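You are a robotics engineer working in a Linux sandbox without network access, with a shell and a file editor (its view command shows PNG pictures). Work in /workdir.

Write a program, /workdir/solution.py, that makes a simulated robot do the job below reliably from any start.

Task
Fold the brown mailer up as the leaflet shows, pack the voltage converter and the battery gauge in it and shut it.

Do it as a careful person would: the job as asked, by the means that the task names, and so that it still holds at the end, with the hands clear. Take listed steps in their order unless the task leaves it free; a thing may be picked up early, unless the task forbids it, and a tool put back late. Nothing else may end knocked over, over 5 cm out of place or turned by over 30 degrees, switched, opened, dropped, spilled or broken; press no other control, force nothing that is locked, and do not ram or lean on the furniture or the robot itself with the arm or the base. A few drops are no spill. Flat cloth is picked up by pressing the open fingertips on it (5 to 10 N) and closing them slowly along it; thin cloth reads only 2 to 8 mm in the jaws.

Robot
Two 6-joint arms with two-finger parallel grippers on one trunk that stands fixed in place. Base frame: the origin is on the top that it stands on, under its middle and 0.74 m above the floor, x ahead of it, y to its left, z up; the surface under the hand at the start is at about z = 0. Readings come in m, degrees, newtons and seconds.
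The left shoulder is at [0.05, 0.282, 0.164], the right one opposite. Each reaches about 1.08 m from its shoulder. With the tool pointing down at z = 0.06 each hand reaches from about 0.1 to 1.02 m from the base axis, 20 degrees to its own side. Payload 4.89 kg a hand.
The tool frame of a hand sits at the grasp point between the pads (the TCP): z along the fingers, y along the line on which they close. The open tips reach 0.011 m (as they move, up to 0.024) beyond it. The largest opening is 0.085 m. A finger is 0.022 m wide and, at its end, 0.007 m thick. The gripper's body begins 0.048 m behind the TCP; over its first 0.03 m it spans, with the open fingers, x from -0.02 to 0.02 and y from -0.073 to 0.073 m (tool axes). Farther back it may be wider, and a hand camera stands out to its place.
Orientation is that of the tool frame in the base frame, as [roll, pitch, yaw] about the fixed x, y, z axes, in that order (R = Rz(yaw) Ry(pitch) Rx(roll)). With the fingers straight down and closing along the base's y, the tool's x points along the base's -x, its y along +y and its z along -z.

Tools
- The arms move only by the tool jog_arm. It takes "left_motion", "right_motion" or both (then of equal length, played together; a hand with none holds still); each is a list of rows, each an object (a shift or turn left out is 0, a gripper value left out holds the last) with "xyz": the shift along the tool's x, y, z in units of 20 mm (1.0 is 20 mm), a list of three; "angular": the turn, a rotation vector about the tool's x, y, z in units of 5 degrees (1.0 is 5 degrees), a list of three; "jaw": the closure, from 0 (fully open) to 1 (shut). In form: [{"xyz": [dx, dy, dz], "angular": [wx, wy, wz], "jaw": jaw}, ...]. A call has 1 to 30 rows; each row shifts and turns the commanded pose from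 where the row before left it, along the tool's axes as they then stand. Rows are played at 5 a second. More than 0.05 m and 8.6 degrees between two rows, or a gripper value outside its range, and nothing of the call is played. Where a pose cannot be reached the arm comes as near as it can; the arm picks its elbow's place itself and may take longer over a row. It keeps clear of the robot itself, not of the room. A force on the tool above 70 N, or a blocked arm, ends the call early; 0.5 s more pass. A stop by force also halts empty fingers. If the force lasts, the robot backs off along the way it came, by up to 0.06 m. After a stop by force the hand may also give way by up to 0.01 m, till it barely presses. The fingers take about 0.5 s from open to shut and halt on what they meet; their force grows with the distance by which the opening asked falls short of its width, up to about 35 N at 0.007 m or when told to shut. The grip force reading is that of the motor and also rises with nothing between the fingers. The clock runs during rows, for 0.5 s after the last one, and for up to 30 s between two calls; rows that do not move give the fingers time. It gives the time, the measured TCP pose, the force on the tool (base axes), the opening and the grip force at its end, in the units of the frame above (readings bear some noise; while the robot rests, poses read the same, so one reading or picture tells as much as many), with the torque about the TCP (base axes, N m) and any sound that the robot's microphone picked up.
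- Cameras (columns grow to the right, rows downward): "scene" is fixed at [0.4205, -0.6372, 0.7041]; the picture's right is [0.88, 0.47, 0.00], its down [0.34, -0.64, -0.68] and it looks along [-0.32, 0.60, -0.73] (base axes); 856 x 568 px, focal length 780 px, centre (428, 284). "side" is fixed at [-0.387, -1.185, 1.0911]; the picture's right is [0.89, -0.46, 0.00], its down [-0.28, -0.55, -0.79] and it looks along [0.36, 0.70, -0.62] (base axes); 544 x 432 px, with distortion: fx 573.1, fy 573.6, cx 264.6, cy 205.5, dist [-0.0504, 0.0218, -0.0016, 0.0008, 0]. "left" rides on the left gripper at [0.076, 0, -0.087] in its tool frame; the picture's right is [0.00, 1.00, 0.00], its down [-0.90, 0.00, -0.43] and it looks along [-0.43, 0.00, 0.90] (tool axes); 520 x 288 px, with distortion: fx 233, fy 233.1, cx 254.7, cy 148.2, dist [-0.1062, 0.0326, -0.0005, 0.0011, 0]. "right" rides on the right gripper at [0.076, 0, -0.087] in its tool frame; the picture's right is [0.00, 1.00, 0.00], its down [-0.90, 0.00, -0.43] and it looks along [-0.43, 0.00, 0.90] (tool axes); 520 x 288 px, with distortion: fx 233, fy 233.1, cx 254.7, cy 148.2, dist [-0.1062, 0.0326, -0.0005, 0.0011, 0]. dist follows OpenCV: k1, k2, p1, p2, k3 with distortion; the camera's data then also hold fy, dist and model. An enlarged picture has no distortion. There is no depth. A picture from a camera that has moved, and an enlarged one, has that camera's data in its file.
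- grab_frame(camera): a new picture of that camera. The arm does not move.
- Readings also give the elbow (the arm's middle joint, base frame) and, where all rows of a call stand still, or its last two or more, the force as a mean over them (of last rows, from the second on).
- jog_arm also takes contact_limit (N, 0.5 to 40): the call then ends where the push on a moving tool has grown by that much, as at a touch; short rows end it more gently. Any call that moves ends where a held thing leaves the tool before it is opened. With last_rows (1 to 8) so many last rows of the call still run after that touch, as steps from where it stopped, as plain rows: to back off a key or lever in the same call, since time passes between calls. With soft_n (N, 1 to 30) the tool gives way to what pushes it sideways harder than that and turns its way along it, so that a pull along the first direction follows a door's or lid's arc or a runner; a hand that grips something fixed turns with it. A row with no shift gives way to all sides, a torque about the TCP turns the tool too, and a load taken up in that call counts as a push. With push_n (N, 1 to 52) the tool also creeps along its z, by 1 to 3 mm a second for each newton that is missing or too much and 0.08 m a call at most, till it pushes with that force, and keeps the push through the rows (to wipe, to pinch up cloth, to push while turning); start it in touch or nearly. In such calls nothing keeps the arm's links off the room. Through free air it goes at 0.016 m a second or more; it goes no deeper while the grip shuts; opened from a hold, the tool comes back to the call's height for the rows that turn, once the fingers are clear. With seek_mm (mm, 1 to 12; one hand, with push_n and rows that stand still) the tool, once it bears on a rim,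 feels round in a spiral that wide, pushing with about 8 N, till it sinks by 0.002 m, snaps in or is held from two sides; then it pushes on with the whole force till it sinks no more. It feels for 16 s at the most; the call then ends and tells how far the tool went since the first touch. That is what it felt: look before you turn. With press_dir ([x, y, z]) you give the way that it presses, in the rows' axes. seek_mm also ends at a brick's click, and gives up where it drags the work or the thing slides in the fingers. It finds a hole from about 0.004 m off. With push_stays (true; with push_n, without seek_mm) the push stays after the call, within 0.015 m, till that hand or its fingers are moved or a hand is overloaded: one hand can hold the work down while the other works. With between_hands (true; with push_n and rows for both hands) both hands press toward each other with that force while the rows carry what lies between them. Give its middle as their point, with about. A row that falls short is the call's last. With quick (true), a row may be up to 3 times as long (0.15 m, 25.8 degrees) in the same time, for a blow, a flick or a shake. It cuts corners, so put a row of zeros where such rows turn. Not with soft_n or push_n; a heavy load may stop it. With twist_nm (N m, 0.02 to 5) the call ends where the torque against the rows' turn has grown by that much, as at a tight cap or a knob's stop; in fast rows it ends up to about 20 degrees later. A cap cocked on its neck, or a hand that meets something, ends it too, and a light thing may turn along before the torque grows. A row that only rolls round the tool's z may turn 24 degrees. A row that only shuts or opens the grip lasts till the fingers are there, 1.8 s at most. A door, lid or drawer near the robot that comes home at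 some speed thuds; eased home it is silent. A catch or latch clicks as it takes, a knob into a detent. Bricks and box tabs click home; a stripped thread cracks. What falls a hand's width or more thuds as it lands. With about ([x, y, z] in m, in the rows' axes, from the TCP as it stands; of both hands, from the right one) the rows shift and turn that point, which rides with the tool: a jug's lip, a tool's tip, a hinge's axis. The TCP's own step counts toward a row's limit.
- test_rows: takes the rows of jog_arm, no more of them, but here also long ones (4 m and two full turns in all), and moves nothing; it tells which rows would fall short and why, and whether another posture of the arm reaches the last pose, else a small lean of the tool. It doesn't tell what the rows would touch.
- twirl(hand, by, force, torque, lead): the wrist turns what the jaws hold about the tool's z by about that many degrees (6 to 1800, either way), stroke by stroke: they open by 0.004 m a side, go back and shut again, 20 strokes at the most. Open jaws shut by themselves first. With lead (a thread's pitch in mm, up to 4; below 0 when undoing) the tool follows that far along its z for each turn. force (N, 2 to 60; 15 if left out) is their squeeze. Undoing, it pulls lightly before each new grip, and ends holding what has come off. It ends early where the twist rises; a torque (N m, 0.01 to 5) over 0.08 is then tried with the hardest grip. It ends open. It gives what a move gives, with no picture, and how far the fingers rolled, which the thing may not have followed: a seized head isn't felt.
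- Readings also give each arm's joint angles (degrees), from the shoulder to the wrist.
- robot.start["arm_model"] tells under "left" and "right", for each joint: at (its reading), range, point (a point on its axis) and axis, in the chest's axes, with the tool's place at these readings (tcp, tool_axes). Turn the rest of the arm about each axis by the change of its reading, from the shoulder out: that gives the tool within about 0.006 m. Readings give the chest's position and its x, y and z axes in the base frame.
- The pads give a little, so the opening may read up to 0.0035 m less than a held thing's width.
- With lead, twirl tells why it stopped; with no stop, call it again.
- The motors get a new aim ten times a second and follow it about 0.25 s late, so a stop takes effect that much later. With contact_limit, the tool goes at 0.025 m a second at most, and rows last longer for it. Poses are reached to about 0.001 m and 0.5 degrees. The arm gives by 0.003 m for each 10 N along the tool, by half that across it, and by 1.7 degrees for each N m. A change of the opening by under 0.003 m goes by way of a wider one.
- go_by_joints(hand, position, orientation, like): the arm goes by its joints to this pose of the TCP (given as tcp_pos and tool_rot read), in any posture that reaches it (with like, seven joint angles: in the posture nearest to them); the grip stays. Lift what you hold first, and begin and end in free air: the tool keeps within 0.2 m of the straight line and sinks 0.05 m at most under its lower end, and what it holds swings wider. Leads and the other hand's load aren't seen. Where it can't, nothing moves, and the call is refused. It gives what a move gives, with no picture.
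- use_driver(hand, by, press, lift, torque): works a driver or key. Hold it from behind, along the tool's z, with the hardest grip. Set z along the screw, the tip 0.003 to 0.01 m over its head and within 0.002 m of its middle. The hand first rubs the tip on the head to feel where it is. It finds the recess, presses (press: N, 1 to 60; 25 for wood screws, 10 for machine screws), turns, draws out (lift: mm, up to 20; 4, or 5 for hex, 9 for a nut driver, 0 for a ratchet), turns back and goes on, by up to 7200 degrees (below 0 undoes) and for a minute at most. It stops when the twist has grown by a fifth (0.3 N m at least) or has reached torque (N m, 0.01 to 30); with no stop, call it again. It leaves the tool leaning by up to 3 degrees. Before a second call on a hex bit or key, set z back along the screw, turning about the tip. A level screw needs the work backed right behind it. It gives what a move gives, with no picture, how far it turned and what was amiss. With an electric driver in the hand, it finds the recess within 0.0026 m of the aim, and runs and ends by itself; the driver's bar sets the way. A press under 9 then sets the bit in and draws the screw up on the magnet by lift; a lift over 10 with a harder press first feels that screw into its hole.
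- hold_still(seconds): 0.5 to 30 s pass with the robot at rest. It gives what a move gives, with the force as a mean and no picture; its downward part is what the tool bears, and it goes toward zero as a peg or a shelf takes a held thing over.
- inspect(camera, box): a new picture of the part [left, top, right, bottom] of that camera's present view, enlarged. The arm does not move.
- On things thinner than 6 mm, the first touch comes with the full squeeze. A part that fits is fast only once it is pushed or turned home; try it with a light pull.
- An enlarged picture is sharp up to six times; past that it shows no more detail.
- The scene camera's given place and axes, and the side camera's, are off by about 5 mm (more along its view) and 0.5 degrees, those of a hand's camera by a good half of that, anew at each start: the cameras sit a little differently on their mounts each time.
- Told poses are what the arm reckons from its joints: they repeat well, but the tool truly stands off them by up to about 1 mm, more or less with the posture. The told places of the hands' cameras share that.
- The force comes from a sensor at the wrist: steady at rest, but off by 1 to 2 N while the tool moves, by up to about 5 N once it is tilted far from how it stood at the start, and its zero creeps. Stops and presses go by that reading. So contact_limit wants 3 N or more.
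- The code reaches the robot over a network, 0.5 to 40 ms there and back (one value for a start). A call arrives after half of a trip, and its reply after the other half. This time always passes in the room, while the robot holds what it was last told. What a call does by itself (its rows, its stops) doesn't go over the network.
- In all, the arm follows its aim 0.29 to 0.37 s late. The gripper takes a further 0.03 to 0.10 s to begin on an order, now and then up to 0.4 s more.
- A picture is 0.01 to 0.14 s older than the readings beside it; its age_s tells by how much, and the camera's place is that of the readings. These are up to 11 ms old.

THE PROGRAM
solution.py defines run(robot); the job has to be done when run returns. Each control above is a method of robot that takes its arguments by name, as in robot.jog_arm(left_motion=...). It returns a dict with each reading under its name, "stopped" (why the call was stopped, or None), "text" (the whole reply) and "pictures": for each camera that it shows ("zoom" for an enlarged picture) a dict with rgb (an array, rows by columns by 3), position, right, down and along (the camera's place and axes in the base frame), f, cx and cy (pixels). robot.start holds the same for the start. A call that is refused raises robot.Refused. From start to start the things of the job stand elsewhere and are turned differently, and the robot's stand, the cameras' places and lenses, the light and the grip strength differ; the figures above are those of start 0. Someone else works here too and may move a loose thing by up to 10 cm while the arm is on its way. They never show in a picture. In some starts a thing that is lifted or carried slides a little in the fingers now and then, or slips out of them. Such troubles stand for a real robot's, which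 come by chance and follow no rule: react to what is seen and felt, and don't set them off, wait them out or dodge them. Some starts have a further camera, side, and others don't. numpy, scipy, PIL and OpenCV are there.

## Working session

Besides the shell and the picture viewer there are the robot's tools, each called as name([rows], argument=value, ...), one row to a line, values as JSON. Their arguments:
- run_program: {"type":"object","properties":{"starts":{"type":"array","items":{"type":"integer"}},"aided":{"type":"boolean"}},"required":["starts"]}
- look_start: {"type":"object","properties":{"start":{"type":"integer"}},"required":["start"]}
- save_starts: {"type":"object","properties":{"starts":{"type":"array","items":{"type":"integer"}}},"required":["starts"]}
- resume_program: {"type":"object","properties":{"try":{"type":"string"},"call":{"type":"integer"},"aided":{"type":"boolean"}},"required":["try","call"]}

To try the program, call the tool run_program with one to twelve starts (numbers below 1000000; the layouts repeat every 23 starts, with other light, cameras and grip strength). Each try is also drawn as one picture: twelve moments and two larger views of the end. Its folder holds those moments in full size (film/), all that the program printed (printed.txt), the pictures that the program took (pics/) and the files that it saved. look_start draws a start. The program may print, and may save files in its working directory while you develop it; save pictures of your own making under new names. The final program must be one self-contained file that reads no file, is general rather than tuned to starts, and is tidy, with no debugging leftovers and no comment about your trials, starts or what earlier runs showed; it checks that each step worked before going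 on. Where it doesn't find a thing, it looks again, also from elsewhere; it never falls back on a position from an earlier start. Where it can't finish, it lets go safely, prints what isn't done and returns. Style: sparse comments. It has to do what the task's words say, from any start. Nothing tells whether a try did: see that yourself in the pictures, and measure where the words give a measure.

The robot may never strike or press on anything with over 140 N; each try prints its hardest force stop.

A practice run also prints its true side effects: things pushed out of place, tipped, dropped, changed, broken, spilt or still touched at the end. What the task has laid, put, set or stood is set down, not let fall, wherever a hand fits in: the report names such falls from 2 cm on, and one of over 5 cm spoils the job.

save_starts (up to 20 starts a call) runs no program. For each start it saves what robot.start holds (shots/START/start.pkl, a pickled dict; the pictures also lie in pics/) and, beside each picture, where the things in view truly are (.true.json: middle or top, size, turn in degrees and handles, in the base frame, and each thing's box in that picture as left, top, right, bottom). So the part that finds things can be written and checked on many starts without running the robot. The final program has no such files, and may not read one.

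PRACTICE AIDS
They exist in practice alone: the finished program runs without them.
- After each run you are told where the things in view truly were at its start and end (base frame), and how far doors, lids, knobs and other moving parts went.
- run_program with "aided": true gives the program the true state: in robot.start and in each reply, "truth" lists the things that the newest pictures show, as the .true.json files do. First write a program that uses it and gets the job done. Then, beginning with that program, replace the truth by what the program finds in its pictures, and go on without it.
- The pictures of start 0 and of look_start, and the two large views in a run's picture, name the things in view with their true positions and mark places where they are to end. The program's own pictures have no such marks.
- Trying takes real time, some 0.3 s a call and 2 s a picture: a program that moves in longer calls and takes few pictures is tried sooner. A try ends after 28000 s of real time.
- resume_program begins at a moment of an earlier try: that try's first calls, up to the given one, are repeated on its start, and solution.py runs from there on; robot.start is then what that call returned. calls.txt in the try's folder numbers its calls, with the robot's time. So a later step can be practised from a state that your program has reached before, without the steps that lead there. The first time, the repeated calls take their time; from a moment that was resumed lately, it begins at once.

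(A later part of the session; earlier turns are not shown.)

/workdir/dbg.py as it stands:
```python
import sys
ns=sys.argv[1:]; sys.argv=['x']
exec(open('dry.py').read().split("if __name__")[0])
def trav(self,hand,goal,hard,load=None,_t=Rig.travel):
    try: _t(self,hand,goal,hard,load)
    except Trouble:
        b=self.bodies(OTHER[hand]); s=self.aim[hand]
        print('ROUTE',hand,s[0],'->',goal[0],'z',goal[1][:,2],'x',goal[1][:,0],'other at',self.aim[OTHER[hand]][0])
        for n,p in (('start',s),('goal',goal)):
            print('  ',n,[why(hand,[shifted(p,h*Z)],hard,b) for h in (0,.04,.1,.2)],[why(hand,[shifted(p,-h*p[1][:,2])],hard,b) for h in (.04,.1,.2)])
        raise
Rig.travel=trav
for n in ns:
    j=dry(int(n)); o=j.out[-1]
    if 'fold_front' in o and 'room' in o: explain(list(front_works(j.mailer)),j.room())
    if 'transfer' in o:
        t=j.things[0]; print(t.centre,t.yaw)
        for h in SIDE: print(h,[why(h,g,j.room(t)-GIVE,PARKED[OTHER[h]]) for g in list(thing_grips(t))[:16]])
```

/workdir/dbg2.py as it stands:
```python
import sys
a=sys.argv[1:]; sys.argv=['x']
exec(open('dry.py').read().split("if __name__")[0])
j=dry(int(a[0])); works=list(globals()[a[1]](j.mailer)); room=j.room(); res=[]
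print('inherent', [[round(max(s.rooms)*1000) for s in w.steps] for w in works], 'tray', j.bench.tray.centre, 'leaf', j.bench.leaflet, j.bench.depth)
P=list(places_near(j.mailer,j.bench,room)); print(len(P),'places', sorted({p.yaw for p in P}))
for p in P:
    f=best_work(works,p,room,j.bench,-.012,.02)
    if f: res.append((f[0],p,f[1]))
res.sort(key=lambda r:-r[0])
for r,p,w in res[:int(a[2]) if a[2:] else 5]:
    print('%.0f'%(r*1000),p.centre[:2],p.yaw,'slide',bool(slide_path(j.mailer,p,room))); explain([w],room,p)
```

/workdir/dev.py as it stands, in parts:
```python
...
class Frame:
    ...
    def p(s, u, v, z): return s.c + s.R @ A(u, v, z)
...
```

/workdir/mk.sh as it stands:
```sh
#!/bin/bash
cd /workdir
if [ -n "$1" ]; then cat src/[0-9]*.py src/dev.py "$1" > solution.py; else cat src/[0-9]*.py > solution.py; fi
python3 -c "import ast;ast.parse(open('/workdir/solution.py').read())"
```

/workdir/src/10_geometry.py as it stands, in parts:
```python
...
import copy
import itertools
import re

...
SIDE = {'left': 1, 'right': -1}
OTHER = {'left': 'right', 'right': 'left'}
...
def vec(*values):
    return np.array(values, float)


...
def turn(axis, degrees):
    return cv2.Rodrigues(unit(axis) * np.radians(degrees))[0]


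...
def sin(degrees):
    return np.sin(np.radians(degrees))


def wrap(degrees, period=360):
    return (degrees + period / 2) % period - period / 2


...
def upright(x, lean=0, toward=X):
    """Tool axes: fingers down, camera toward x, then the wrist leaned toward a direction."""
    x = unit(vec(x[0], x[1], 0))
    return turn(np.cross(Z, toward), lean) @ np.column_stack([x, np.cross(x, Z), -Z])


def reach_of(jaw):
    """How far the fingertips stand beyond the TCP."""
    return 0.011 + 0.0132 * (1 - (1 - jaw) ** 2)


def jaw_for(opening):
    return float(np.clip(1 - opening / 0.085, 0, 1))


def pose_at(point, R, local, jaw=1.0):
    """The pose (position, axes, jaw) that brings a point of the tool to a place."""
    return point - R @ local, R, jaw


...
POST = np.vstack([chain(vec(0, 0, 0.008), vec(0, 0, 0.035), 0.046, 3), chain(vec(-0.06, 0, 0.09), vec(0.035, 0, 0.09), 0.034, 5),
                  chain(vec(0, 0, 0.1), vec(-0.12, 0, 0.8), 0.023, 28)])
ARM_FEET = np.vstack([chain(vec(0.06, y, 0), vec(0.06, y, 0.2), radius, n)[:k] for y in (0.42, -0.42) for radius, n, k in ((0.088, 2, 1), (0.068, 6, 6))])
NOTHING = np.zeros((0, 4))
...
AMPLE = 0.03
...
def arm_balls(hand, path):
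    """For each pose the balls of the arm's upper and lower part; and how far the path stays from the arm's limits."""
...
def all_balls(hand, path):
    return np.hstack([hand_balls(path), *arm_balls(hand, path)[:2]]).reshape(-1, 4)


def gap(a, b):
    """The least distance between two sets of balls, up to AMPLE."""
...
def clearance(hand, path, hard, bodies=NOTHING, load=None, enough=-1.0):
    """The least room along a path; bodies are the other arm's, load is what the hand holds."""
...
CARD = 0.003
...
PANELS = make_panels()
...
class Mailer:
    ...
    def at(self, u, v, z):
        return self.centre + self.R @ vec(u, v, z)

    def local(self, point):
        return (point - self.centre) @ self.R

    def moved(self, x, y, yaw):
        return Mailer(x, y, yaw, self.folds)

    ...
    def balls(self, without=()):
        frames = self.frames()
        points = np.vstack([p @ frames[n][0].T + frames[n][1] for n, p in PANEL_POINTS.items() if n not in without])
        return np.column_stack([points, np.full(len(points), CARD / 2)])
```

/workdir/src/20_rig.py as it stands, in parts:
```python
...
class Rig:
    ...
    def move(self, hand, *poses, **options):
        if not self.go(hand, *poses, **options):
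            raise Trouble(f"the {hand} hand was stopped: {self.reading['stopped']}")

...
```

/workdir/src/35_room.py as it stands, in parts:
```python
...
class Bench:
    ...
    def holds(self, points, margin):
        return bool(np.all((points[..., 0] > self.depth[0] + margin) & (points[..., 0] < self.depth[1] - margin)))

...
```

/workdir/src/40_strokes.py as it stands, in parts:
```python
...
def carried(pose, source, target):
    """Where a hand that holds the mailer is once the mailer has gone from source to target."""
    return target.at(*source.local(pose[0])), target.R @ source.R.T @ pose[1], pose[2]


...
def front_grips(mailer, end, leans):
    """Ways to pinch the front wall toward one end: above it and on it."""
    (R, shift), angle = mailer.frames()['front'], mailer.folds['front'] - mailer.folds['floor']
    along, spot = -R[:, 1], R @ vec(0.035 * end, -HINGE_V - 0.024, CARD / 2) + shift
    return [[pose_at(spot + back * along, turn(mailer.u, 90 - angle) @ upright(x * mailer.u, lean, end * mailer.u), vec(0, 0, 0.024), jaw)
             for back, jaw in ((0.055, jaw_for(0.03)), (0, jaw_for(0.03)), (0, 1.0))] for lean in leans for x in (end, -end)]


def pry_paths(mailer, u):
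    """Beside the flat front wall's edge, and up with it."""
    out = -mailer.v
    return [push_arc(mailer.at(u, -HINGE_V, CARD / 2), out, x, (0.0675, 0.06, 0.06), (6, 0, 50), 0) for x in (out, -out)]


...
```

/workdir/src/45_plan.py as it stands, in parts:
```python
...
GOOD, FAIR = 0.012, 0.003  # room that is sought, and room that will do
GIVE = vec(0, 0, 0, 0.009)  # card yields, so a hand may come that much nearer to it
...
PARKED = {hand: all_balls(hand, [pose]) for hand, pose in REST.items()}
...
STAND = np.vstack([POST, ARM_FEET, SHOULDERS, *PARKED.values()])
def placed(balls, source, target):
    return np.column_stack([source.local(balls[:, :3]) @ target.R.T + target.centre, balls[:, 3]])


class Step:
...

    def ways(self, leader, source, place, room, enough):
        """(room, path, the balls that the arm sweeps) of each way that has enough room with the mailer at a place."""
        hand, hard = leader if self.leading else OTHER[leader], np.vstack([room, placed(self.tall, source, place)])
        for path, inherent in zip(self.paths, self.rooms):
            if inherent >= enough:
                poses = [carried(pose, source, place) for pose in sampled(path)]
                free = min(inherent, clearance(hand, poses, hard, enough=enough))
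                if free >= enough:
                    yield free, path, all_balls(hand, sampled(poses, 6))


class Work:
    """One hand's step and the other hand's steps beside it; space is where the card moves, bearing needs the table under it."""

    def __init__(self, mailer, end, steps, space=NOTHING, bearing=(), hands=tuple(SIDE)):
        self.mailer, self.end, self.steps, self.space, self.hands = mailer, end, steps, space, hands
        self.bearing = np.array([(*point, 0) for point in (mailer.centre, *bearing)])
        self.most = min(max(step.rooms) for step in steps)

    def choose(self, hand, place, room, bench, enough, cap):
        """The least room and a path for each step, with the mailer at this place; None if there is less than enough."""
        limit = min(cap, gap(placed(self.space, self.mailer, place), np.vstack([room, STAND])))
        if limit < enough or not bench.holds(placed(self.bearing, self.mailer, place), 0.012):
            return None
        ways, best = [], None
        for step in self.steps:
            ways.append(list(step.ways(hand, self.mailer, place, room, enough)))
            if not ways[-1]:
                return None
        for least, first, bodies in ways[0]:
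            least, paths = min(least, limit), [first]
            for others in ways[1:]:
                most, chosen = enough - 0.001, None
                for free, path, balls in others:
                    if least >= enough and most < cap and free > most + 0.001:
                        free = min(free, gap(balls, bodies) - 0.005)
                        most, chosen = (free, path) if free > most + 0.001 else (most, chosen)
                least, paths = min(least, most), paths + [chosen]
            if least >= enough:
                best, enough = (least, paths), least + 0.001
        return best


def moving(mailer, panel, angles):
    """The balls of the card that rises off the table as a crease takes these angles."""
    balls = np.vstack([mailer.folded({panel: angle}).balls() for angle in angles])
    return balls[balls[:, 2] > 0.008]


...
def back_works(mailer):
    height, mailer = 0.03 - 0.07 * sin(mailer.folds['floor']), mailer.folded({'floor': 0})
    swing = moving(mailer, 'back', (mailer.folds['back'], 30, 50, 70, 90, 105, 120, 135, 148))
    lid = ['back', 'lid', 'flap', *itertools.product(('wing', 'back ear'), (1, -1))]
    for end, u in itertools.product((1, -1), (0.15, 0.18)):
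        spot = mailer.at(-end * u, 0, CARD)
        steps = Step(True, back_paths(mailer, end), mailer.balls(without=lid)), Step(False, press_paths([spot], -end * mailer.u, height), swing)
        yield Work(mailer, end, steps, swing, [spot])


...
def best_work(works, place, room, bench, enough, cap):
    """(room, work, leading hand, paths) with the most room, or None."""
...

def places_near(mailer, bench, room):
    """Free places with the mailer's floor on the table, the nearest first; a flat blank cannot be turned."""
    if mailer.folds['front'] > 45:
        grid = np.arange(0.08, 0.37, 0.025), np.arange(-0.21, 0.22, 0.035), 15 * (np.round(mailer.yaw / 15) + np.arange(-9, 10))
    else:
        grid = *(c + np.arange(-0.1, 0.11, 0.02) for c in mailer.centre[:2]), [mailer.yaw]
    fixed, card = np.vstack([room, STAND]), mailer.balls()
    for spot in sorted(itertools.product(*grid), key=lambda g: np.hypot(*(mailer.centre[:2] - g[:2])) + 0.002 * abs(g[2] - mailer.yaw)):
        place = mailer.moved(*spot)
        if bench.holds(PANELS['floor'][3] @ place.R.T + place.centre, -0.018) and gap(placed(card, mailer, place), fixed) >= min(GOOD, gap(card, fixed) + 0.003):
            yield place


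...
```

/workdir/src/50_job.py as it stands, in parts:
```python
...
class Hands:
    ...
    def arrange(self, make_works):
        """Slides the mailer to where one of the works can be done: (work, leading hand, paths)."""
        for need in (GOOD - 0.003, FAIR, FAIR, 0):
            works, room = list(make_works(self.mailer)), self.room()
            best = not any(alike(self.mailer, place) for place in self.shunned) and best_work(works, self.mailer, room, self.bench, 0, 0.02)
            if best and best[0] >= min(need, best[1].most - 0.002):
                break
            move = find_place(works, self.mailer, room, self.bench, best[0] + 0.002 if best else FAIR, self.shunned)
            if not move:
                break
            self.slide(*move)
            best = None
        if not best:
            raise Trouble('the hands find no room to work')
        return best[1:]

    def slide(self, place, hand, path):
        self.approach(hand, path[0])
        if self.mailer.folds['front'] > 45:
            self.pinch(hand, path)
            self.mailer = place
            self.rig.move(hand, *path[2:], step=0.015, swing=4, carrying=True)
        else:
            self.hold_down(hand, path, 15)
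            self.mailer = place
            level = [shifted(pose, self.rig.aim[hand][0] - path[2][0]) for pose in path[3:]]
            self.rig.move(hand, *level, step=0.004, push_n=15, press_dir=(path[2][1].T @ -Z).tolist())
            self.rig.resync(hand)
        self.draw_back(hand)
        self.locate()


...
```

View /workdir/v.png

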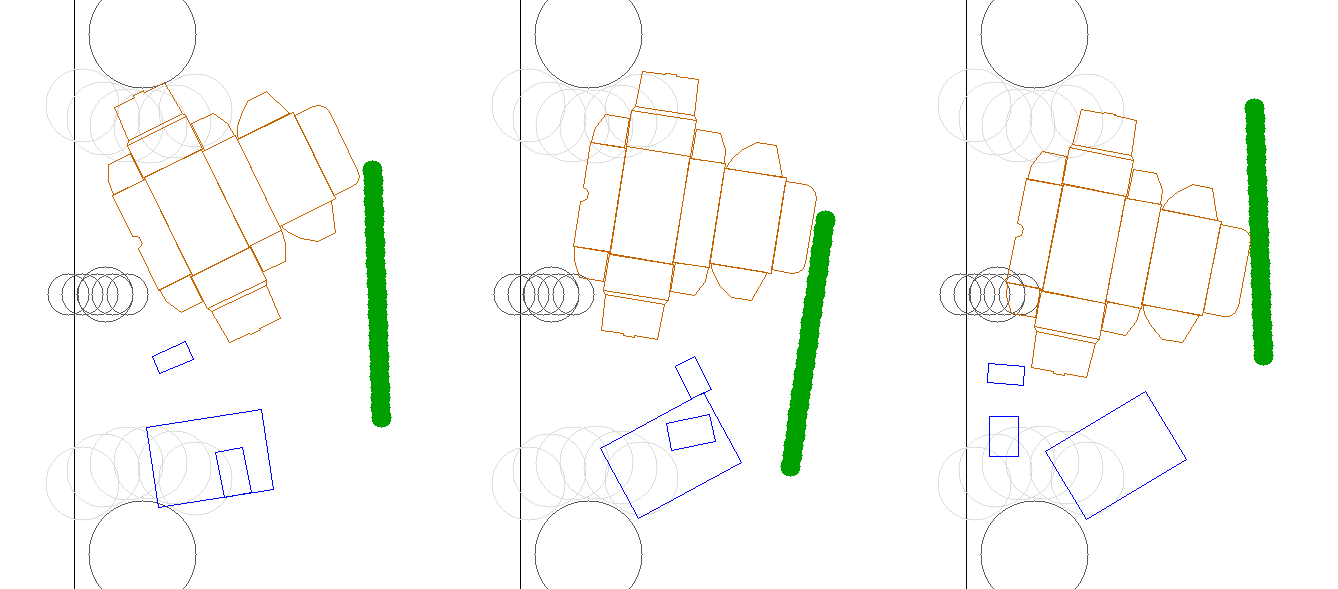

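```bash
cd /workdir && cat > ed.py <<'E'
def sub(f, a, b, n=1):
    s=open(f).read(); assert a in s, (f, a); open(f,'w').write(s.replace(a,b) if n==0 else s.replace(a,b,n))
def cut(f, a, b, new):
    s=open(f).read(); i=s.index(a); k=s.index(b,i) if b else len(s); open(f,'w').write(s[:i]+new+s[k:])
G,RIG,V,ROOM,S,P,J=['src/%s.py'%n for n in '10_geometry 20_rig 30_vision 35_room 40_strokes 45_plan 50_job'.split()]
E
python - <<'E'
from ed import *
sub(G,"import itertools\n","import heapq\nimport itertools\n")
sub(P,'''    def ways(self, leader, source, place, room, enough):''','''    def ways(self, leader, source, place, room, space, enough):''')
sub(P,'''                free = min(inherent, clearance(hand, poses, hard, enough=enough))
''','''                free = min(inherent, clearance(hand, poses, hard, enough=enough))
                if free >= enough and len(space):
                    free = min(free, gap(arm_balls(hand, poses)[0], space))
''')
cut(P,"class Work:","        if limit < enough",'''class Work:
    """Steps of both hands; space is where the card moves, left where it then stands, bearing what needs the table under it."""

    def __init__(self, mailer, end, steps, space=NOTHING, bearing=(), left=NOTHING, hands=tuple(SIDE)):
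        self.mailer, self.end, self.steps, self.space, self.left, self.hands = mailer, end, steps, space, left, hands
        self.bearing = np.array([(*point, 0) for point in (mailer.centre, *bearing)])
        self.most = min(max(step.rooms) for step in steps)

    def choose(self, hand, place, room, bench, enough, cap):
        """The least room and a path for each step, with the mailer at this place; None if there is less than enough."""
        space = placed(self.space, self.mailer, place)
        limit = min(cap, gap(space, np.vstack([room, POST, ARM_FEET])), gap(placed(self.left, self.mailer, place), STAND))
''')
sub(P,"step.ways(hand, self.mailer, place, room, enough)","step.ways(hand, self.mailer, place, room, space[space[:, 2] > 0.09], enough)")
sub(P,"yield Work(mailer, end, steps, swing, [spot])","yield Work(mailer, end, steps, swing, [spot], moving(mailer, 'back', [88]))")
cut(P,"def places_near(",None,'''def room_map(mailer, fixed, xs, ys, yaws):
    """The room round the card for each turn and place of a grid."""
    cell, card = (xs[1] - xs[0]) / 4, mailer.local(mailer.balls()[:, :3])
    gx, gy, gz = np.arange(xs[0] - 0.3, xs[-1] + 0.3, cell), np.arange(ys[0] - 0.3, ys[-1] + 0.3, cell), np.arange(0, card[:, 2].max() + 0.01, 0.01)
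    field = np.full((len(gz), len(gx), len(gy)), AMPLE, 'f4')
    for *middle, radius in fixed:
        i, j, k = [slice(*np.searchsorted(axis, (c - radius - AMPLE, c + radius + AMPLE))) for axis, c in zip((gx, gy, gz), middle)]
        distance = np.sqrt((gx[i, None] - middle[0]) ** 2 + (gy[j] - middle[1]) ** 2 + (gz[k, None, None] - middle[2]) ** 2)
        field[k, i, j] = np.minimum(field[k, i, j], distance - radius - CARD / 2)
    cells = [np.rint((card @ turn(Z, yaw).T + (0.3, 0.3, 0)) / (cell, cell, 0.01)).astype(int) for yaw in yaws]
    return np.array([np.min([field[k, i::4, j::4][:len(xs), :len(ys)] for i, j, k in points], 0) for points in cells])


def ways_from(mailer, bench, room, most=400):
    """Ways (lists of places) on which the mailer can slide to free places on the table, the shortest first."""
    xs, ys = [c + 0.01 * np.arange(int((low - c) * 100) - 1, int((high - c) * 100) + 2)
              for c, low, high in zip(mailer.centre, np.minimum(mailer.centre[:2], (0.06, -0.24)), np.maximum(mailer.centre[:2], (0.38, 0.24)))]
    yaws = mailer.yaw + np.arange(-180, 181, 5)
    rooms = room_map(mailer, np.vstack([room, STAND]), xs, ys, yaws)
    for (k, yaw), (i, x) in itertools.product(enumerate(yaws), enumerate(xs)):
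        if not bench.holds(PANELS['floor'][3] @ turn(Z, yaw).T + x * X, -0.018):
            rooms[k, i] = -1
    rooms = np.pad(rooms, 1, constant_values=-1)
    start = len(yaws) // 2 + 1, abs(xs - mailer.centre[0]).argmin() + 1, abs(ys - mailer.centre[1]).argmin() + 1
    moves = [(move, np.linalg.norm(move)) for move in itertools.product((-1, 0, 1), repeat=3) if any(move)]
    queue, came = [(0, start, None)], {}
    while queue:
        cost, cell, before = heapq.heappop(queue)
        if cell not in came:
            came[cell] = before
            for (k, i, j), length in moves:
                near = cell[0] + k, cell[1] + i, cell[2] + j
                # Card that starts against something may only move away from it.
                if near not in came and rooms[near] >= max(rooms[start] - 0.002, -0.5) * (rooms[start] < 0) and rooms[near] > min(0.004, rooms[cell] - 0.001):
                    heapq.heappush(queue, (cost + length * (1 + 300 * max(0, GOOD - rooms[near])), near, cell))
    goals = [cell for cell in came if cell != start and rooms[cell] > min(0.007, rooms[start] + 0.004)]
    for cell in goals[::len(goals) // most + 1]:
        way = []
        while cell:
            way.append(mailer.moved(xs[cell[1] - 1], ys[cell[2] - 1], yaws[cell[0] - 1]))
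            cell = came[cell]
        yield way[::-1]


def slide_path(way, room, hops=3):
    """The first stretch of a way that one grip can do, if new grips can do the rest: (place, hand, path) or None."""
    mailer, best = way[0], (1, None, None)
    card = mailer.balls(without=['front', 'floor']) - GIVE
    card = card[card[:, 2] > 0.008]

    def free(hand, grip, place):
        poses = [carried(pose, mailer, place) for pose in grip[:2]]
        return (clearance(hand, poses, room, PARKED[OTHER[hand]], enough=0.006) >= 0.006
                and gap(all_balls(hand, poses), placed(card, mailer, place)) > GOOD)

    for grip, hand in itertools.product(sliding_grips(mailer), SIDE):
        count = next((n for n, place in enumerate(way) if not free(hand, grip, place)), len(way))
        best = max(best, (count, hand, grip), key=lambda b: b[0])
        if count == len(way):
            break
    count, hand, grip = best
    if grip and (count == len(way) or hops > 1 and slide_path(way[count - 1:], room, hops - 1)):
        return way[count - 1], hand, grip + [carried(grip[-1], mailer, place) for place in way[1:count]]
    return None


def alike(a, b):
    return np.linalg.norm(a.centre - b.centre) < 0.03 and abs(wrap(a.yaw - b.yaw)) < 20


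def find_place(works, mailer, room, bench, enough, shunned):
    """A slide toward the nearest place with good room for one of the works, else toward the best; or None."""
    best = None
    for way in ways_from(mailer, bench, room):
        found = not any(alike(way[-1], other) for other in shunned) and best_work(works, way[-1], room, bench, enough, GOOD)
        slide = found and slide_path(way, room)
        if slide:
            best, enough = slide, found[0] + 0.001
            if found[0] >= min(GOOD, found[1].most) - 0.001:
                break
    return best
''')
sub(P,'''                if near not in came and rooms[near] >= max(rooms[start] - 0.002, -0.5) * (rooms[start] < 0) and rooms[near] > min(0.004, rooms[cell] - 0.001):''',
'''                if near not in came and rooms[near] > max(-0.5, min(0.004, max(rooms[cell] - 0.001, rooms[start] - 0.002))):''')
sub(S,'''def pry_paths(''','''def sliding_grips(mailer):
    """Ways to take hold of the mailer to slide it: by its front wall, or while that is flat with both fingertips on its floor."""
    if mailer.folds['front'] > 45:
        return [grip for lean in (0, 15, 28) for end in (1, -1) for grip in front_grips(mailer, end, [lean])]
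    sides, jaw = (mailer.v, -mailer.v, mailer.u, -mailer.u), jaw_for(0.06)
    return [[pose_at(mailer.at(0, 0.01, CARD + z + 0.011 * sin(abs(lean))), upright(x, lean, x), vec(0, 0, reach_of(jaw)), jaw) for z in (0.03, 0.007, 0)]
            for lean in (0, 20, -20) for x in sides]


def pry_paths(''')
sub(J,"self.rig.move(hand, *level, step=0.004, push_n=15,","self.rig.move(hand, *level, step=0.008, swing=3, push_n=15,")
sub(J,"for need in (GOOD - 0.003, FAIR, FAIR, 0):","for need in (GOOD - 0.003, FAIR, FAIR, FAIR, 0):")
s=open('dbg2.py').read().replace("P=list(places_near(j.mailer,j.bench,room))","W=list(ways_from(j.mailer,j.bench,room)); P=[w[-1] for w in W]").replace("sorted({p.yaw for p in P})","min(p.yaw for p in P), max(p.yaw for p in P)").replace("slide_path(j.mailer,p,room)","slide_path(W[P.index(p)],room)")
open('dbg2.py','w').write(s)
E
./mk.sh e0.py; export OMP_NUM_THREADS=1; (timeout 570 python dbg.py 0 16 > a.txt 2>&1 &) ; timeout 570 python dbg.py 6 5 > b.txt 2>&1; sleep 5; cat a.txt b.txt | cut -c1-330
```

```text
6 (16,14,-99) | clpl [l15 (28,-34)] | fowa L07 | crwa ->l(14,11,-89) L-10 | fowa ->r(19,7,-19) R+16 | roen ->l(28,20,71) R-16 ->l(36,19,231) R+13 | papa L08 [l8 (38,21)] L07 [l7 (35,17)] | bewi R+20 L-20 | befl ->l(39,24,271) R+12 | shli R+8 cpu 80 t 888
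5 (20,-18,114) | clpl [l15 (28,34)] | fowa L020 | crwa ->l(29,-11,129) L-13 | fowa ->l(32,-12,79) R-18 | roen L+15 ->l(32,-7,184) L-17 | papa L09 [l9 (35,-7)] L07 [l7 (30,-7)] | bewi L-20 R+12 | befl R-12 | shli L-8 cpu 59 t 820
```

```bash
cd /workdir && sleep 45; cat a.txt | cut -c1-330; ps aux | grep dbg | head -3
```

```text
0 (15,13,-64) | clpl [l15 (30,-34)] | fowa ->l(20,9,-4) R014 | crwa ->l(20,7,-24) L-12 | fowa R+18 | roen ->l(26,18,81) R-16 ->l(32,18,246) R+18 | papa R07 [r7 (31,16)] L06 [l6 (33,21)] | bewi R+20 ->l(31,18,231) L-20 | befl ->l(36,23,256) R+12 | shli R+6 cpu 154 t 899
agent     6447  0.0  0.0   7696  3244 ?        S    02:14   0:00 timeout 570 python dbg.py 0 16
agent     6472  0.0  0.0   4320  2664 ?        S    02:17   0:00 grep dbg
```

```bash
cd /workdir && sleep 30; cat a.txt | tail -n +2 | cut -c1-330; ./mk.sh e.py
```

```text
(no output)
```

run_program(starts=[5,20,3,0,6,13], aided=true)

```text
start 5: the program ran to its end; ended at 1481 s after 528 calls; force stops 0; side effects: none; picture: runs/049_start5/film.png
truly, at the start (base frame, m): brown mailer middle [0.195, -0.178, 0.002], turned 114.0 degrees; voltage converter middle [0.213, 0.263, 0.012], turned -37.0 degrees; brown mailer inside top [0.191, -0.179, 0.003], turned 114.0 degrees; battery gauge middle [0.166, 0.088, 0.009], turned -56.0 degrees; brown mailer left inner wall middle [0.268, -0.345, 0.002], turned to -0.0 degrees (shut 90.0, open 0.0); brown mailer left front ear middle [0.311, -0.244, 0.002], turned to -0.0 degrees (shut 90.0, open 0.0); brown mailer left wall top middle [0.256, -0.316, 0.002], turned to -0.0 degrees (shut 90.0, open 0.0); brown mailer left outer wall middle [0.242, -0.286, 0.002], turned to -0.0 degrees (shut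 90.0, open 0.0); blue parts tray middle [0.247, 0.237, 0.006], turned 71.0 degrees
truly, at the end (base frame, m): brown mailer middle [0.351, -0.173, 0.002], turned 92.0 degrees; voltage converter middle [0.348, -0.195, 0.011], turned 2.0 degrees; brown mailer inside top [0.347, -0.174, 0.003], turned 92.0 degrees; battery gauge middle [0.346, -0.146, 0.012], turned -177.0 degrees; brown mailer left wall top middle [0.354, -0.259, 0.061], turned to 81.3 degrees (shut 90.0, open 0.0); brown mailer left front ear middle [0.387, -0.257, 0.032], turned to 89.4 degrees (shut 90.0, open 0.0); brown mailer left outer wall middle [0.354, -0.262, 0.031], turned to 89.6 degrees (shut 90.0, open 0.0); brown mailer left inner wall middle [0.354, -0.255, 0.033], turned to 98.0 degrees (shut 90.0, open 0.0); brown mailer left lid wing middle [0.352, -0.248, 0.037], turned to 95.3 degrees (shut 90.0, open 0.0); brown mailer left back ear middle [0.326, -0.259, 0.029], turned to 89.5 degrees (shut 90.0, open 0.0)
truly, parts that move: brown mailer left inner wall turns from 90 (shut) to 0 (open) degrees: -0 at the start, -0 to 110.9 on the way, 98 at the end; brown mailer left front ear turns from 90 (shut) to 0 (open) degrees: -0 at the start, -1.6 to 150.5 on the way, 89.4 at the end; brown mailer left wall top turns from 90 (shut) to 0 (open) degrees: -0 at the start, -0 to 81.9 on the way, 81.3 at the end; brown mailer left outer wall turns from 90 (shut) to 0 (open) degrees: -0 at the start, -0 to 90.4 on the way, 89.6 at the end; brown mailer right inner wall turns from 90 (shut) to 0 (open) degrees: -0 at the start, -0.5 to 109.1 on the way, 95.3 at the end; brown mailer right front ear turns from 90 (shut) to 0 (open) degrees: -0 at the start, -1.6 to 153.1 on the way, 89.4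 at the end; brown mailer front wall turns from 90 (shut) to 0 (open) degrees: 0 at the start, 0 to 135.2 on the way, 82.9 at the end; brown mailer right outer wall turns from 90 (shut) to 0 (open) degrees: -0 at the start, -9.4 to 90.3 on the way, 89.5 at the end
DONE

start 20: the program ran to its end; ended at 1229 s after 459 calls; force stops 0; side effects: none; picture: runs/049_start20/film.png
truly, at the start (base frame, m): brown mailer middle [0.177, -0.098, 0.002], turned 58.0 degrees; voltage converter middle [0.283, 0.222, 0.008], turned 172.0 degrees; brown mailer inside top [0.173, -0.096, 0.003], turned 58.0 degrees; battery gauge middle [0.188, 0.358, 0.009], turned -164.0 degrees; brass thumb nut middle [0.115, 0.962, 0.11], turned 90.0 degrees; motor end cover middle [0.115, 1.0, 0.092], turned 90.0 degrees; burnt brushplate middle [0.1, 0.81, 0.008], turned 102.0 degrees; brass thumb nut middle [0.115, 1.038, 0.11], turned 90.0 degrees; brown mailer right front ear middle [0.301, -0.049, 0.002], turned to -0.0 degrees (shut 90.0, open 0.0); brown mailer right inner wall middle [0.273, 0.057, 0.002], turned to -0.0 degrees (shut 90.0, open 0.0)
truly, at the end (base frame, m): brown mailer middle [0.249, -0.099, 0.002], turned -166.0 degrees; voltage converter middle [0.227, -0.11, 0.011], turned -76.0 degrees; brown mailer inside top [0.25, -0.103, 0.003], turned -166.0 degrees; battery gauge middle [0.188, 0.358, 0.009], turned -164.0 degrees; brown mailer tuck flap middle [0.263, -0.155, 0.186], turned to 0.9 degrees (shut 90.0, open 0.0); brown mailer left lid wing middle [0.358, -0.13, 0.111], turned to 0.4 degrees (shut 90.0, open 0.0)
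truly, parts that move: brown mailer right front ear turns from 90 (shut) to 0 (open) degrees: -0 at the start, -3 to 153.4 on the way, 89.4 at the end; brown mailer right inner wall turns from 90 (shut) to 0 (open) degrees: -0 at the start, -0 to 110.5 on the way, 96.6 at the end; brown mailer right wall top turns from 90 (shut) to 0 (open) degrees: -0 at the start, -0 to 83 on the way, 82.7 at the end; brown mailer right back ear turns from 90 (shut) to 0 (open) degrees: 0 at the start, -55.1 to 152.2 on the way, 89.4 at the end; brown mailer right outer wall turns from 90 (shut) to 0 (open) degrees: -0 at the start, -0.2 to 90.3 on the way, 89.5 at the end; brown mailer right lid wing turns from 90 (shut) to 0 (open) degrees: 0 at the start, 0 to 0 on the way, 0 at the end; brown mailer front wall turns from 90 (shut) to 0 (open) degrees: 0 at the start, 0 to 136 on the way, 89.4 at the end; brown mailer back wall turns from 90 (shut) to 0 (open) degrees: -0 at the start, -0 to 155.2 on the way, 87.3 at the end
FAIL packing did not work

start 3: the program ran to its end; ended at 1194 s after 414 calls; force stops 0; side effects: none; picture: runs/049_start3/film.png
truly, at the start (base frame, m): brown mailer middle [0.226, -0.02, 0.002], turned 69.0 degrees; voltage converter middle [0.269, 0.182, 0.011], turned 172.0 degrees; brown mailer inside top [0.222, -0.019, 0.003], turned 69.0 degrees; battery gauge middle [0.224, 0.34, 0.009], turned -95.0 degrees; brass thumb nut middle [0.115, 0.962, 0.11], turned 90.0 degrees; burnt brushplate middle [0.1, 0.81, 0.008], turned 102.0 degrees; brown mailer right front ear middle [0.339, 0.052, 0.002], turned to -0.0 degrees (shut 90.0, open 0.0); motor end cover middle [0.115, 1.0, 0.092], turned 90.0 degrees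; brown mailer front wall middle [0.301, -0.049, 0.002], turned to -0.0 degrees (shut 90.0, open 0.0); brass thumb nut middle [0.115, 1.038, 0.11], turned 90.0 degrees; brown mailer right wall top middle [0.28, 0.121, 0.002], turned to -0.0 degrees (shut 90.0, open 0.0); brown mailer right outer wall middle [0.268, 0.09, 0.002], turned to 0.0 degrees (shut 90.0, open 0.0); brown mailer right inner wall middle [0.292, 0.151, 0.002], turned to -0.0 degrees (shut 90.0, open 0.0)
truly, at the end (base frame, m): brown mailer middle [0.216, -0.054, 0.002], turned -127.0 degrees; voltage converter middle [0.279, 0.282, 0.008], turned 89.0 degrees; brown mailer inside top [0.22, -0.057, 0.003], turned -127.0 degrees; battery gauge middle [0.224, 0.34, 0.009], turned -95.0 degrees
truly, parts that move: brown mailer right front ear turns from 90 (shut) to 0 (open) degrees: -0 at the start, -1.2 to 152.4 on the way, 87.8 at the end; brown mailer front wall turns from 90 (shut) to 0 (open) degrees: -0 at the start, -0 to 134.9 on the way, 80.2 at the end; brown mailer right wall top turns from 90 (shut) to 0 (open) degrees: -0 at the start, -0.1 to 64.6 on the way, 35.2 at the end; brown mailer right outer wall turns from 90 (shut) to 0 (open) degrees: 0 at the start, 0 to 90.4 on the way, 51.3 at the end; brown mailer right inner wall turns from 90 (shut) to 0 (open) degrees: -0 at the start, -0 to 121.2 on the way, 71.4 at the end; brown mailer right back ear turns from 90 (shut) to 0 (open) degrees: 0 at the start, -45.4 to 151.4 on the way, 86.6 at the end; brown mailer right lid wing turns from 90 (shut) to 0 (open) degrees: 0 at the start, 0 to 0.3 on the way, 0.2 at the end; brown mailer back wall turns from 90 (shut) to 0 (open) degrees: 0 at the start, 0 to 152.4 on the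 way, 81.6 at the end
FAIL rolling the ends did not work

start 0: the program ran to its end; ended at 1288 s after 432 calls; force stops 1, the hardest at 79 N; side effects: post tray was pushed out of place; picture: runs/049_start0/film.png
truly, at the start (base frame, m): brown mailer middle [0.148, 0.132, 0.002], turned -64.0 degrees; voltage converter middle [0.207, -0.283, 0.012], turned 102.0 degrees; brown mailer inside top [0.151, 0.133, 0.003], turned -64.0 degrees; battery gauge middle [0.107, -0.103, 0.009], turned 23.0 degrees; mailer leaflet middle [0.51, 0.003, 0.133], turned -88.0 degrees; brown mailer tuck flap middle [0.36, 0.235, 0.002], turned to -0.0 degrees (shut 90.0, open 0.0); brown mailer lid middle [0.292, 0.202, 0.002], turned to -0.0 degrees (shut 90.0, open 0.0); brown mailer right lid wing middle [0.335, 0.113, 0.002], turned to 0.0 degrees (shut 90.0, open 0.0); brown mailer left lid wing middle [0.249, 0.29, 0.002], turned to 0.0 degrees (shut 90.0, open 0.0); brown mailer back wall middle [0.221, 0.167, 0.002], turned to -0.0 degrees (shut 90.0, open 0.0); brown mailer right back ear middle [0.266, 0.07, 0.002], turned to 0.0 degrees (shut 90.0, open 0.0); brown mailer left back ear middle [0.172, 0.263, 0.002], turned to 0.0 degrees (shut 90.0, open 0.0); brown mailer right inner wall middle [0.228, -0.033, 0.002], turned to -0.0 degrees (shut 90.0, open 0.0)
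truly, at the end (base frame, m): brown mailer middle [0.258, -0.067, 0.002], turned 90.0 degrees; voltage converter middle [0.265, -0.044, 0.011], turned 1.0 degrees; brown mailer inside top [0.254, -0.067, 0.003], turned 90.0 degrees; battery gauge middle [0.244, -0.352, 0.009], turned 74.0 degrees; mailer leaflet middle [0.388, -0.386, 0.133], turned -98.0 degrees
truly, parts that move: brown mailer tuck flap turns from 90 (shut) to 0 (open) degrees: -0 at the start, -0 to 1.3 on the way, 1 at the end; brown mailer lid turns from 90 (shut) to 0 (open) degrees: -0 at the start, -1.6 to 6.4 on the way, 1.4 at the end; brown mailer right lid wing turns from 90 (shut) to 0 (open) degrees: 0 at the start, 0 to 0.7 on the way, 0.5 at the end; brown mailer left lid wing turns from 90 (shut) to 0 (open) degrees: 0 at the start, 0 to 9.2 on the way, 1.4 at the end; brown mailer back wall turns from 90 (shut) to 0 (open) degrees: -0 at the start, -0 to 155 on the way, 91.3 at the end; brown mailer right back ear turns from 90 (shut) to 0 (open) degrees: 0 at the start, -54.6 to 157.7 on the way, 89.5 at the end; brown mailer left back ear turns from 90 (shut) to 0 (open) degrees: 0 at the start, -54.6 to 151.4 on the way, 89.5 at the end; brown mailer right inner wall turns from 90 (shut) to 0 (open) degrees: -0 at the start, -0 to 109.7 on the way, 100.2 at the end
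FAIL packing did not work

start 6: the program ran to its end; ended at 1726 s after 585 calls; force stops 1, the hardest at 70 N; side effects: none; picture: runs/049_start6/film.png
truly, at the start (base frame, m): brown mailer middle [0.159, 0.144, 0.002], turned -99.0 degrees; voltage converter middle [0.225, -0.22, 0.012], turned 11.0 degrees; brown mailer inside top [0.163, 0.144, 0.003], turned -99.0 degrees; battery gauge middle [0.226, -0.134, 0.009], turned 118.0 degrees; mailer leaflet middle [0.488, -0.087, 0.134], turned -98.0 degrees; brown mailer right lid wing middle [0.302, 0.022, 0.002], turned to 0.0 degrees (shut 90.0, open 0.0); blue parts tray middle [0.192, -0.26, 0.006], turned -62.0 degrees; brown mailer tuck flap middle [0.392, 0.108, 0.002], turned to -0.1 degrees (shut 90.0, open 0.0); brown mailer right back ear middle [0.221, 0.026, 0.002], turned to 0.0 degrees (shut 90.0, open 0.0); brown mailer left lid wing middle [0.333, 0.217, 0.002], turned to 0.0 degrees (shut 90.0, open 0.0); brown mailer lid middle [0.317, 0.119, 0.002], turned to 0.0 degrees (shut 90.0, open 0.0); brown mailer right inner wall middle [0.13, -0.036, 0.002], turned to -0.0 degrees (shut 90.0, open 0.0); brown mailer right wall top middle [0.135, -0.005, 0.002], turned to -0.0 degrees (shut 90.0, open 0.0)
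truly, at the end (base frame, m): brown mailer middle [0.356, 0.245, 0.002], turned -115.0 degrees; voltage converter middle [0.351, 0.223, 0.011], turned 154.0 degrees; brown mailer inside top [0.359, 0.244, 0.003], turned -115.0 degrees; battery gauge middle [0.281, -0.34, 0.009], turned 0.0 degrees; brown mailer left lid wing middle [0.456, 0.307, 0.11], turned to 0.5 degrees (shut 90.0, open 0.0); brown mailer tuck flap middle [0.424, 0.214, 0.185], turned to 1.0 degrees (shut 90.0, open 0.0); brown mailer left wall top middle [0.392, 0.323, 0.061], turned to 79.9 degrees (shut 90.0, open 0.0); brown mailer lid middle [0.415, 0.218, 0.11], turned to -0.3 degrees (shut 90.0, open 0.0); brown mailer left outer wall middle [0.393, 0.326, 0.031], turned to 89.6 degrees (shut 90.0, open 0.0); brown mailer left inner wall middle [0.39, 0.319, 0.033], turned to 99.3 degrees (shut 90.0, open 0.0); brown mailer left back ear middle [0.421, 0.309, 0.032], turned to 89.4 degrees (shut 90.0, open 0.0); brown mailer left front ear middle [0.365, 0.335, 0.03], turned to 89.4 degrees (shut 90.0, open 0.0); brown mailer front wall middle [0.309, 0.267, 0.031], turned to 88.8 degrees (shut 90.0, open 0.0); brown mailer back wall middle [0.406, 0.222, 0.031], turned to 82.8 degrees (shut 90.0, open 0.0); brown mailer right lid wing middle [0.373, 0.129, 0.11], turned to 0.1 degrees (shut 90.0, open 0.0)
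truly, parts that move: brown mailer right lid wing turns from 90 (shut) to 0 (open) degrees: 0 at the start, 0 to 0.2 on the way, 0.1 at the end; brown mailer tuck flap turns from 90 (shut) to 0 (open) degrees: -0.1 at the start, -0.1 to 1.3 on the way, 1 at the end; brown mailer right back ear turns from 90 (shut) to 0 (open) degrees: 0 at the start, -53.4 to 157.7 on the way, 89.4 at the end; brown mailer left lid wing turns from 90 (shut) to 0 (open) degrees: 0 at the start, 0 to 0.6 on the way, 0.5 at the end; brown mailer lid turns from 90 (shut) to 0 (open) degrees: 0 at the start, -1.4 to 5.2 on the way, -0.3 at the end; brown mailer right inner wall turns from 90 (shut) to 0 (open) degrees: -0 at the start, -0 to 109.1 on the way, 97.9 at the end; brown mailer right wall top turns from 90 (shut) to 0 (open) degrees: -0 at the start, -0 to 81.4 on the way, 81.3 at the end; brown mailer left back ear turns from 90 (shut) to 0 (open) degrees: -0 at the start, -53.4 to 154.7 on the way, 89.4 at the end
FAIL packing did not work

start 13: the program ran to its end; ended at 1130 s after 384 calls; force stops 0; side effects: none; picture: runs/049_start13/film.png
truly, at the start (base frame, m): brown mailer middle [0.15, -0.161, 0.002], turned 55.0 degrees; voltage converter middle [0.013, 0.202, 0.012], turned -146.0 degrees; brown mailer inside top [0.147, -0.159, 0.003], turned 55.0 degrees; battery gauge middle [0.232, 0.104, 0.009], turned 5.0 degrees; brown mailer right inner wall middle [0.255, -0.012, 0.002], turned to -0.0 degrees (shut 90.0, open 0.0); brown mailer right front ear middle [0.277, -0.119, 0.002], turned to -0.0 degrees (shut 90.0, open 0.0); brown mailer right wall top middle [0.237, -0.038, 0.002], turned to -0.0 degrees (shut 90.0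, open 0.0); brown mailer right outer wall middle [0.218, -0.065, 0.002], turned to -0.0 degrees (shut 90.0, open 0.0)
truly, at the end (base frame, m): brown mailer middle [0.214, -0.085, 0.002], turned -157.0 degrees; voltage converter middle [0.013, 0.202, 0.012], turned -146.0 degrees; brown mailer inside top [0.216, -0.089, 0.003], turned -157.0 degrees; battery gauge middle [0.238, 0.283, 0.009], turned 135.0 degrees; brown mailer tuck flap middle [0.242, -0.152, 0.184], turned to -19.6 degrees (shut 90.0, open 0.0)
truly, parts that move: brown mailer right inner wall turns from 90 (shut) to 0 (open) degrees: -0 at the start, -0 to 121.3 on the way, 71.6 at the end; brown mailer right front ear turns from 90 (shut) to 0 (open) degrees: -0 at the start, -0.6 to 153 on the way, 87.5 at the end; brown mailer right wall top turns from 90 (shut) to 0 (open) degrees: -0 at the start, -0 to 64.6 on the way, 34.4 at the end; brown mailer right outer wall turns from 90 (shut) to 0 (open) degrees: -0 at the start, -0.3 to 90.5 on the way, 51.2 at the end; brown mailer right back ear turns from 90 (shut) to 0 (open) degrees: 0 at the start, -48 to 154.8 on the way, 88.2 at the end; brown mailer right lid wing turns from 90 (shut) to 0 (open) degrees: 0 at the start, 0 to 0.2 on the way, 0.1 at the end; brown mailer front wall turns from 90 (shut) to 0 (open) degrees: 0 at the start, 0 to 134.5 on the way, 88.9 at the end; brown mailer back wall turns from 90 (shut) to 0 (open) degrees: -0 at the start, -0 to 153.1 on the way, 86.6 at the end
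FAIL rolling the ends did not work
```

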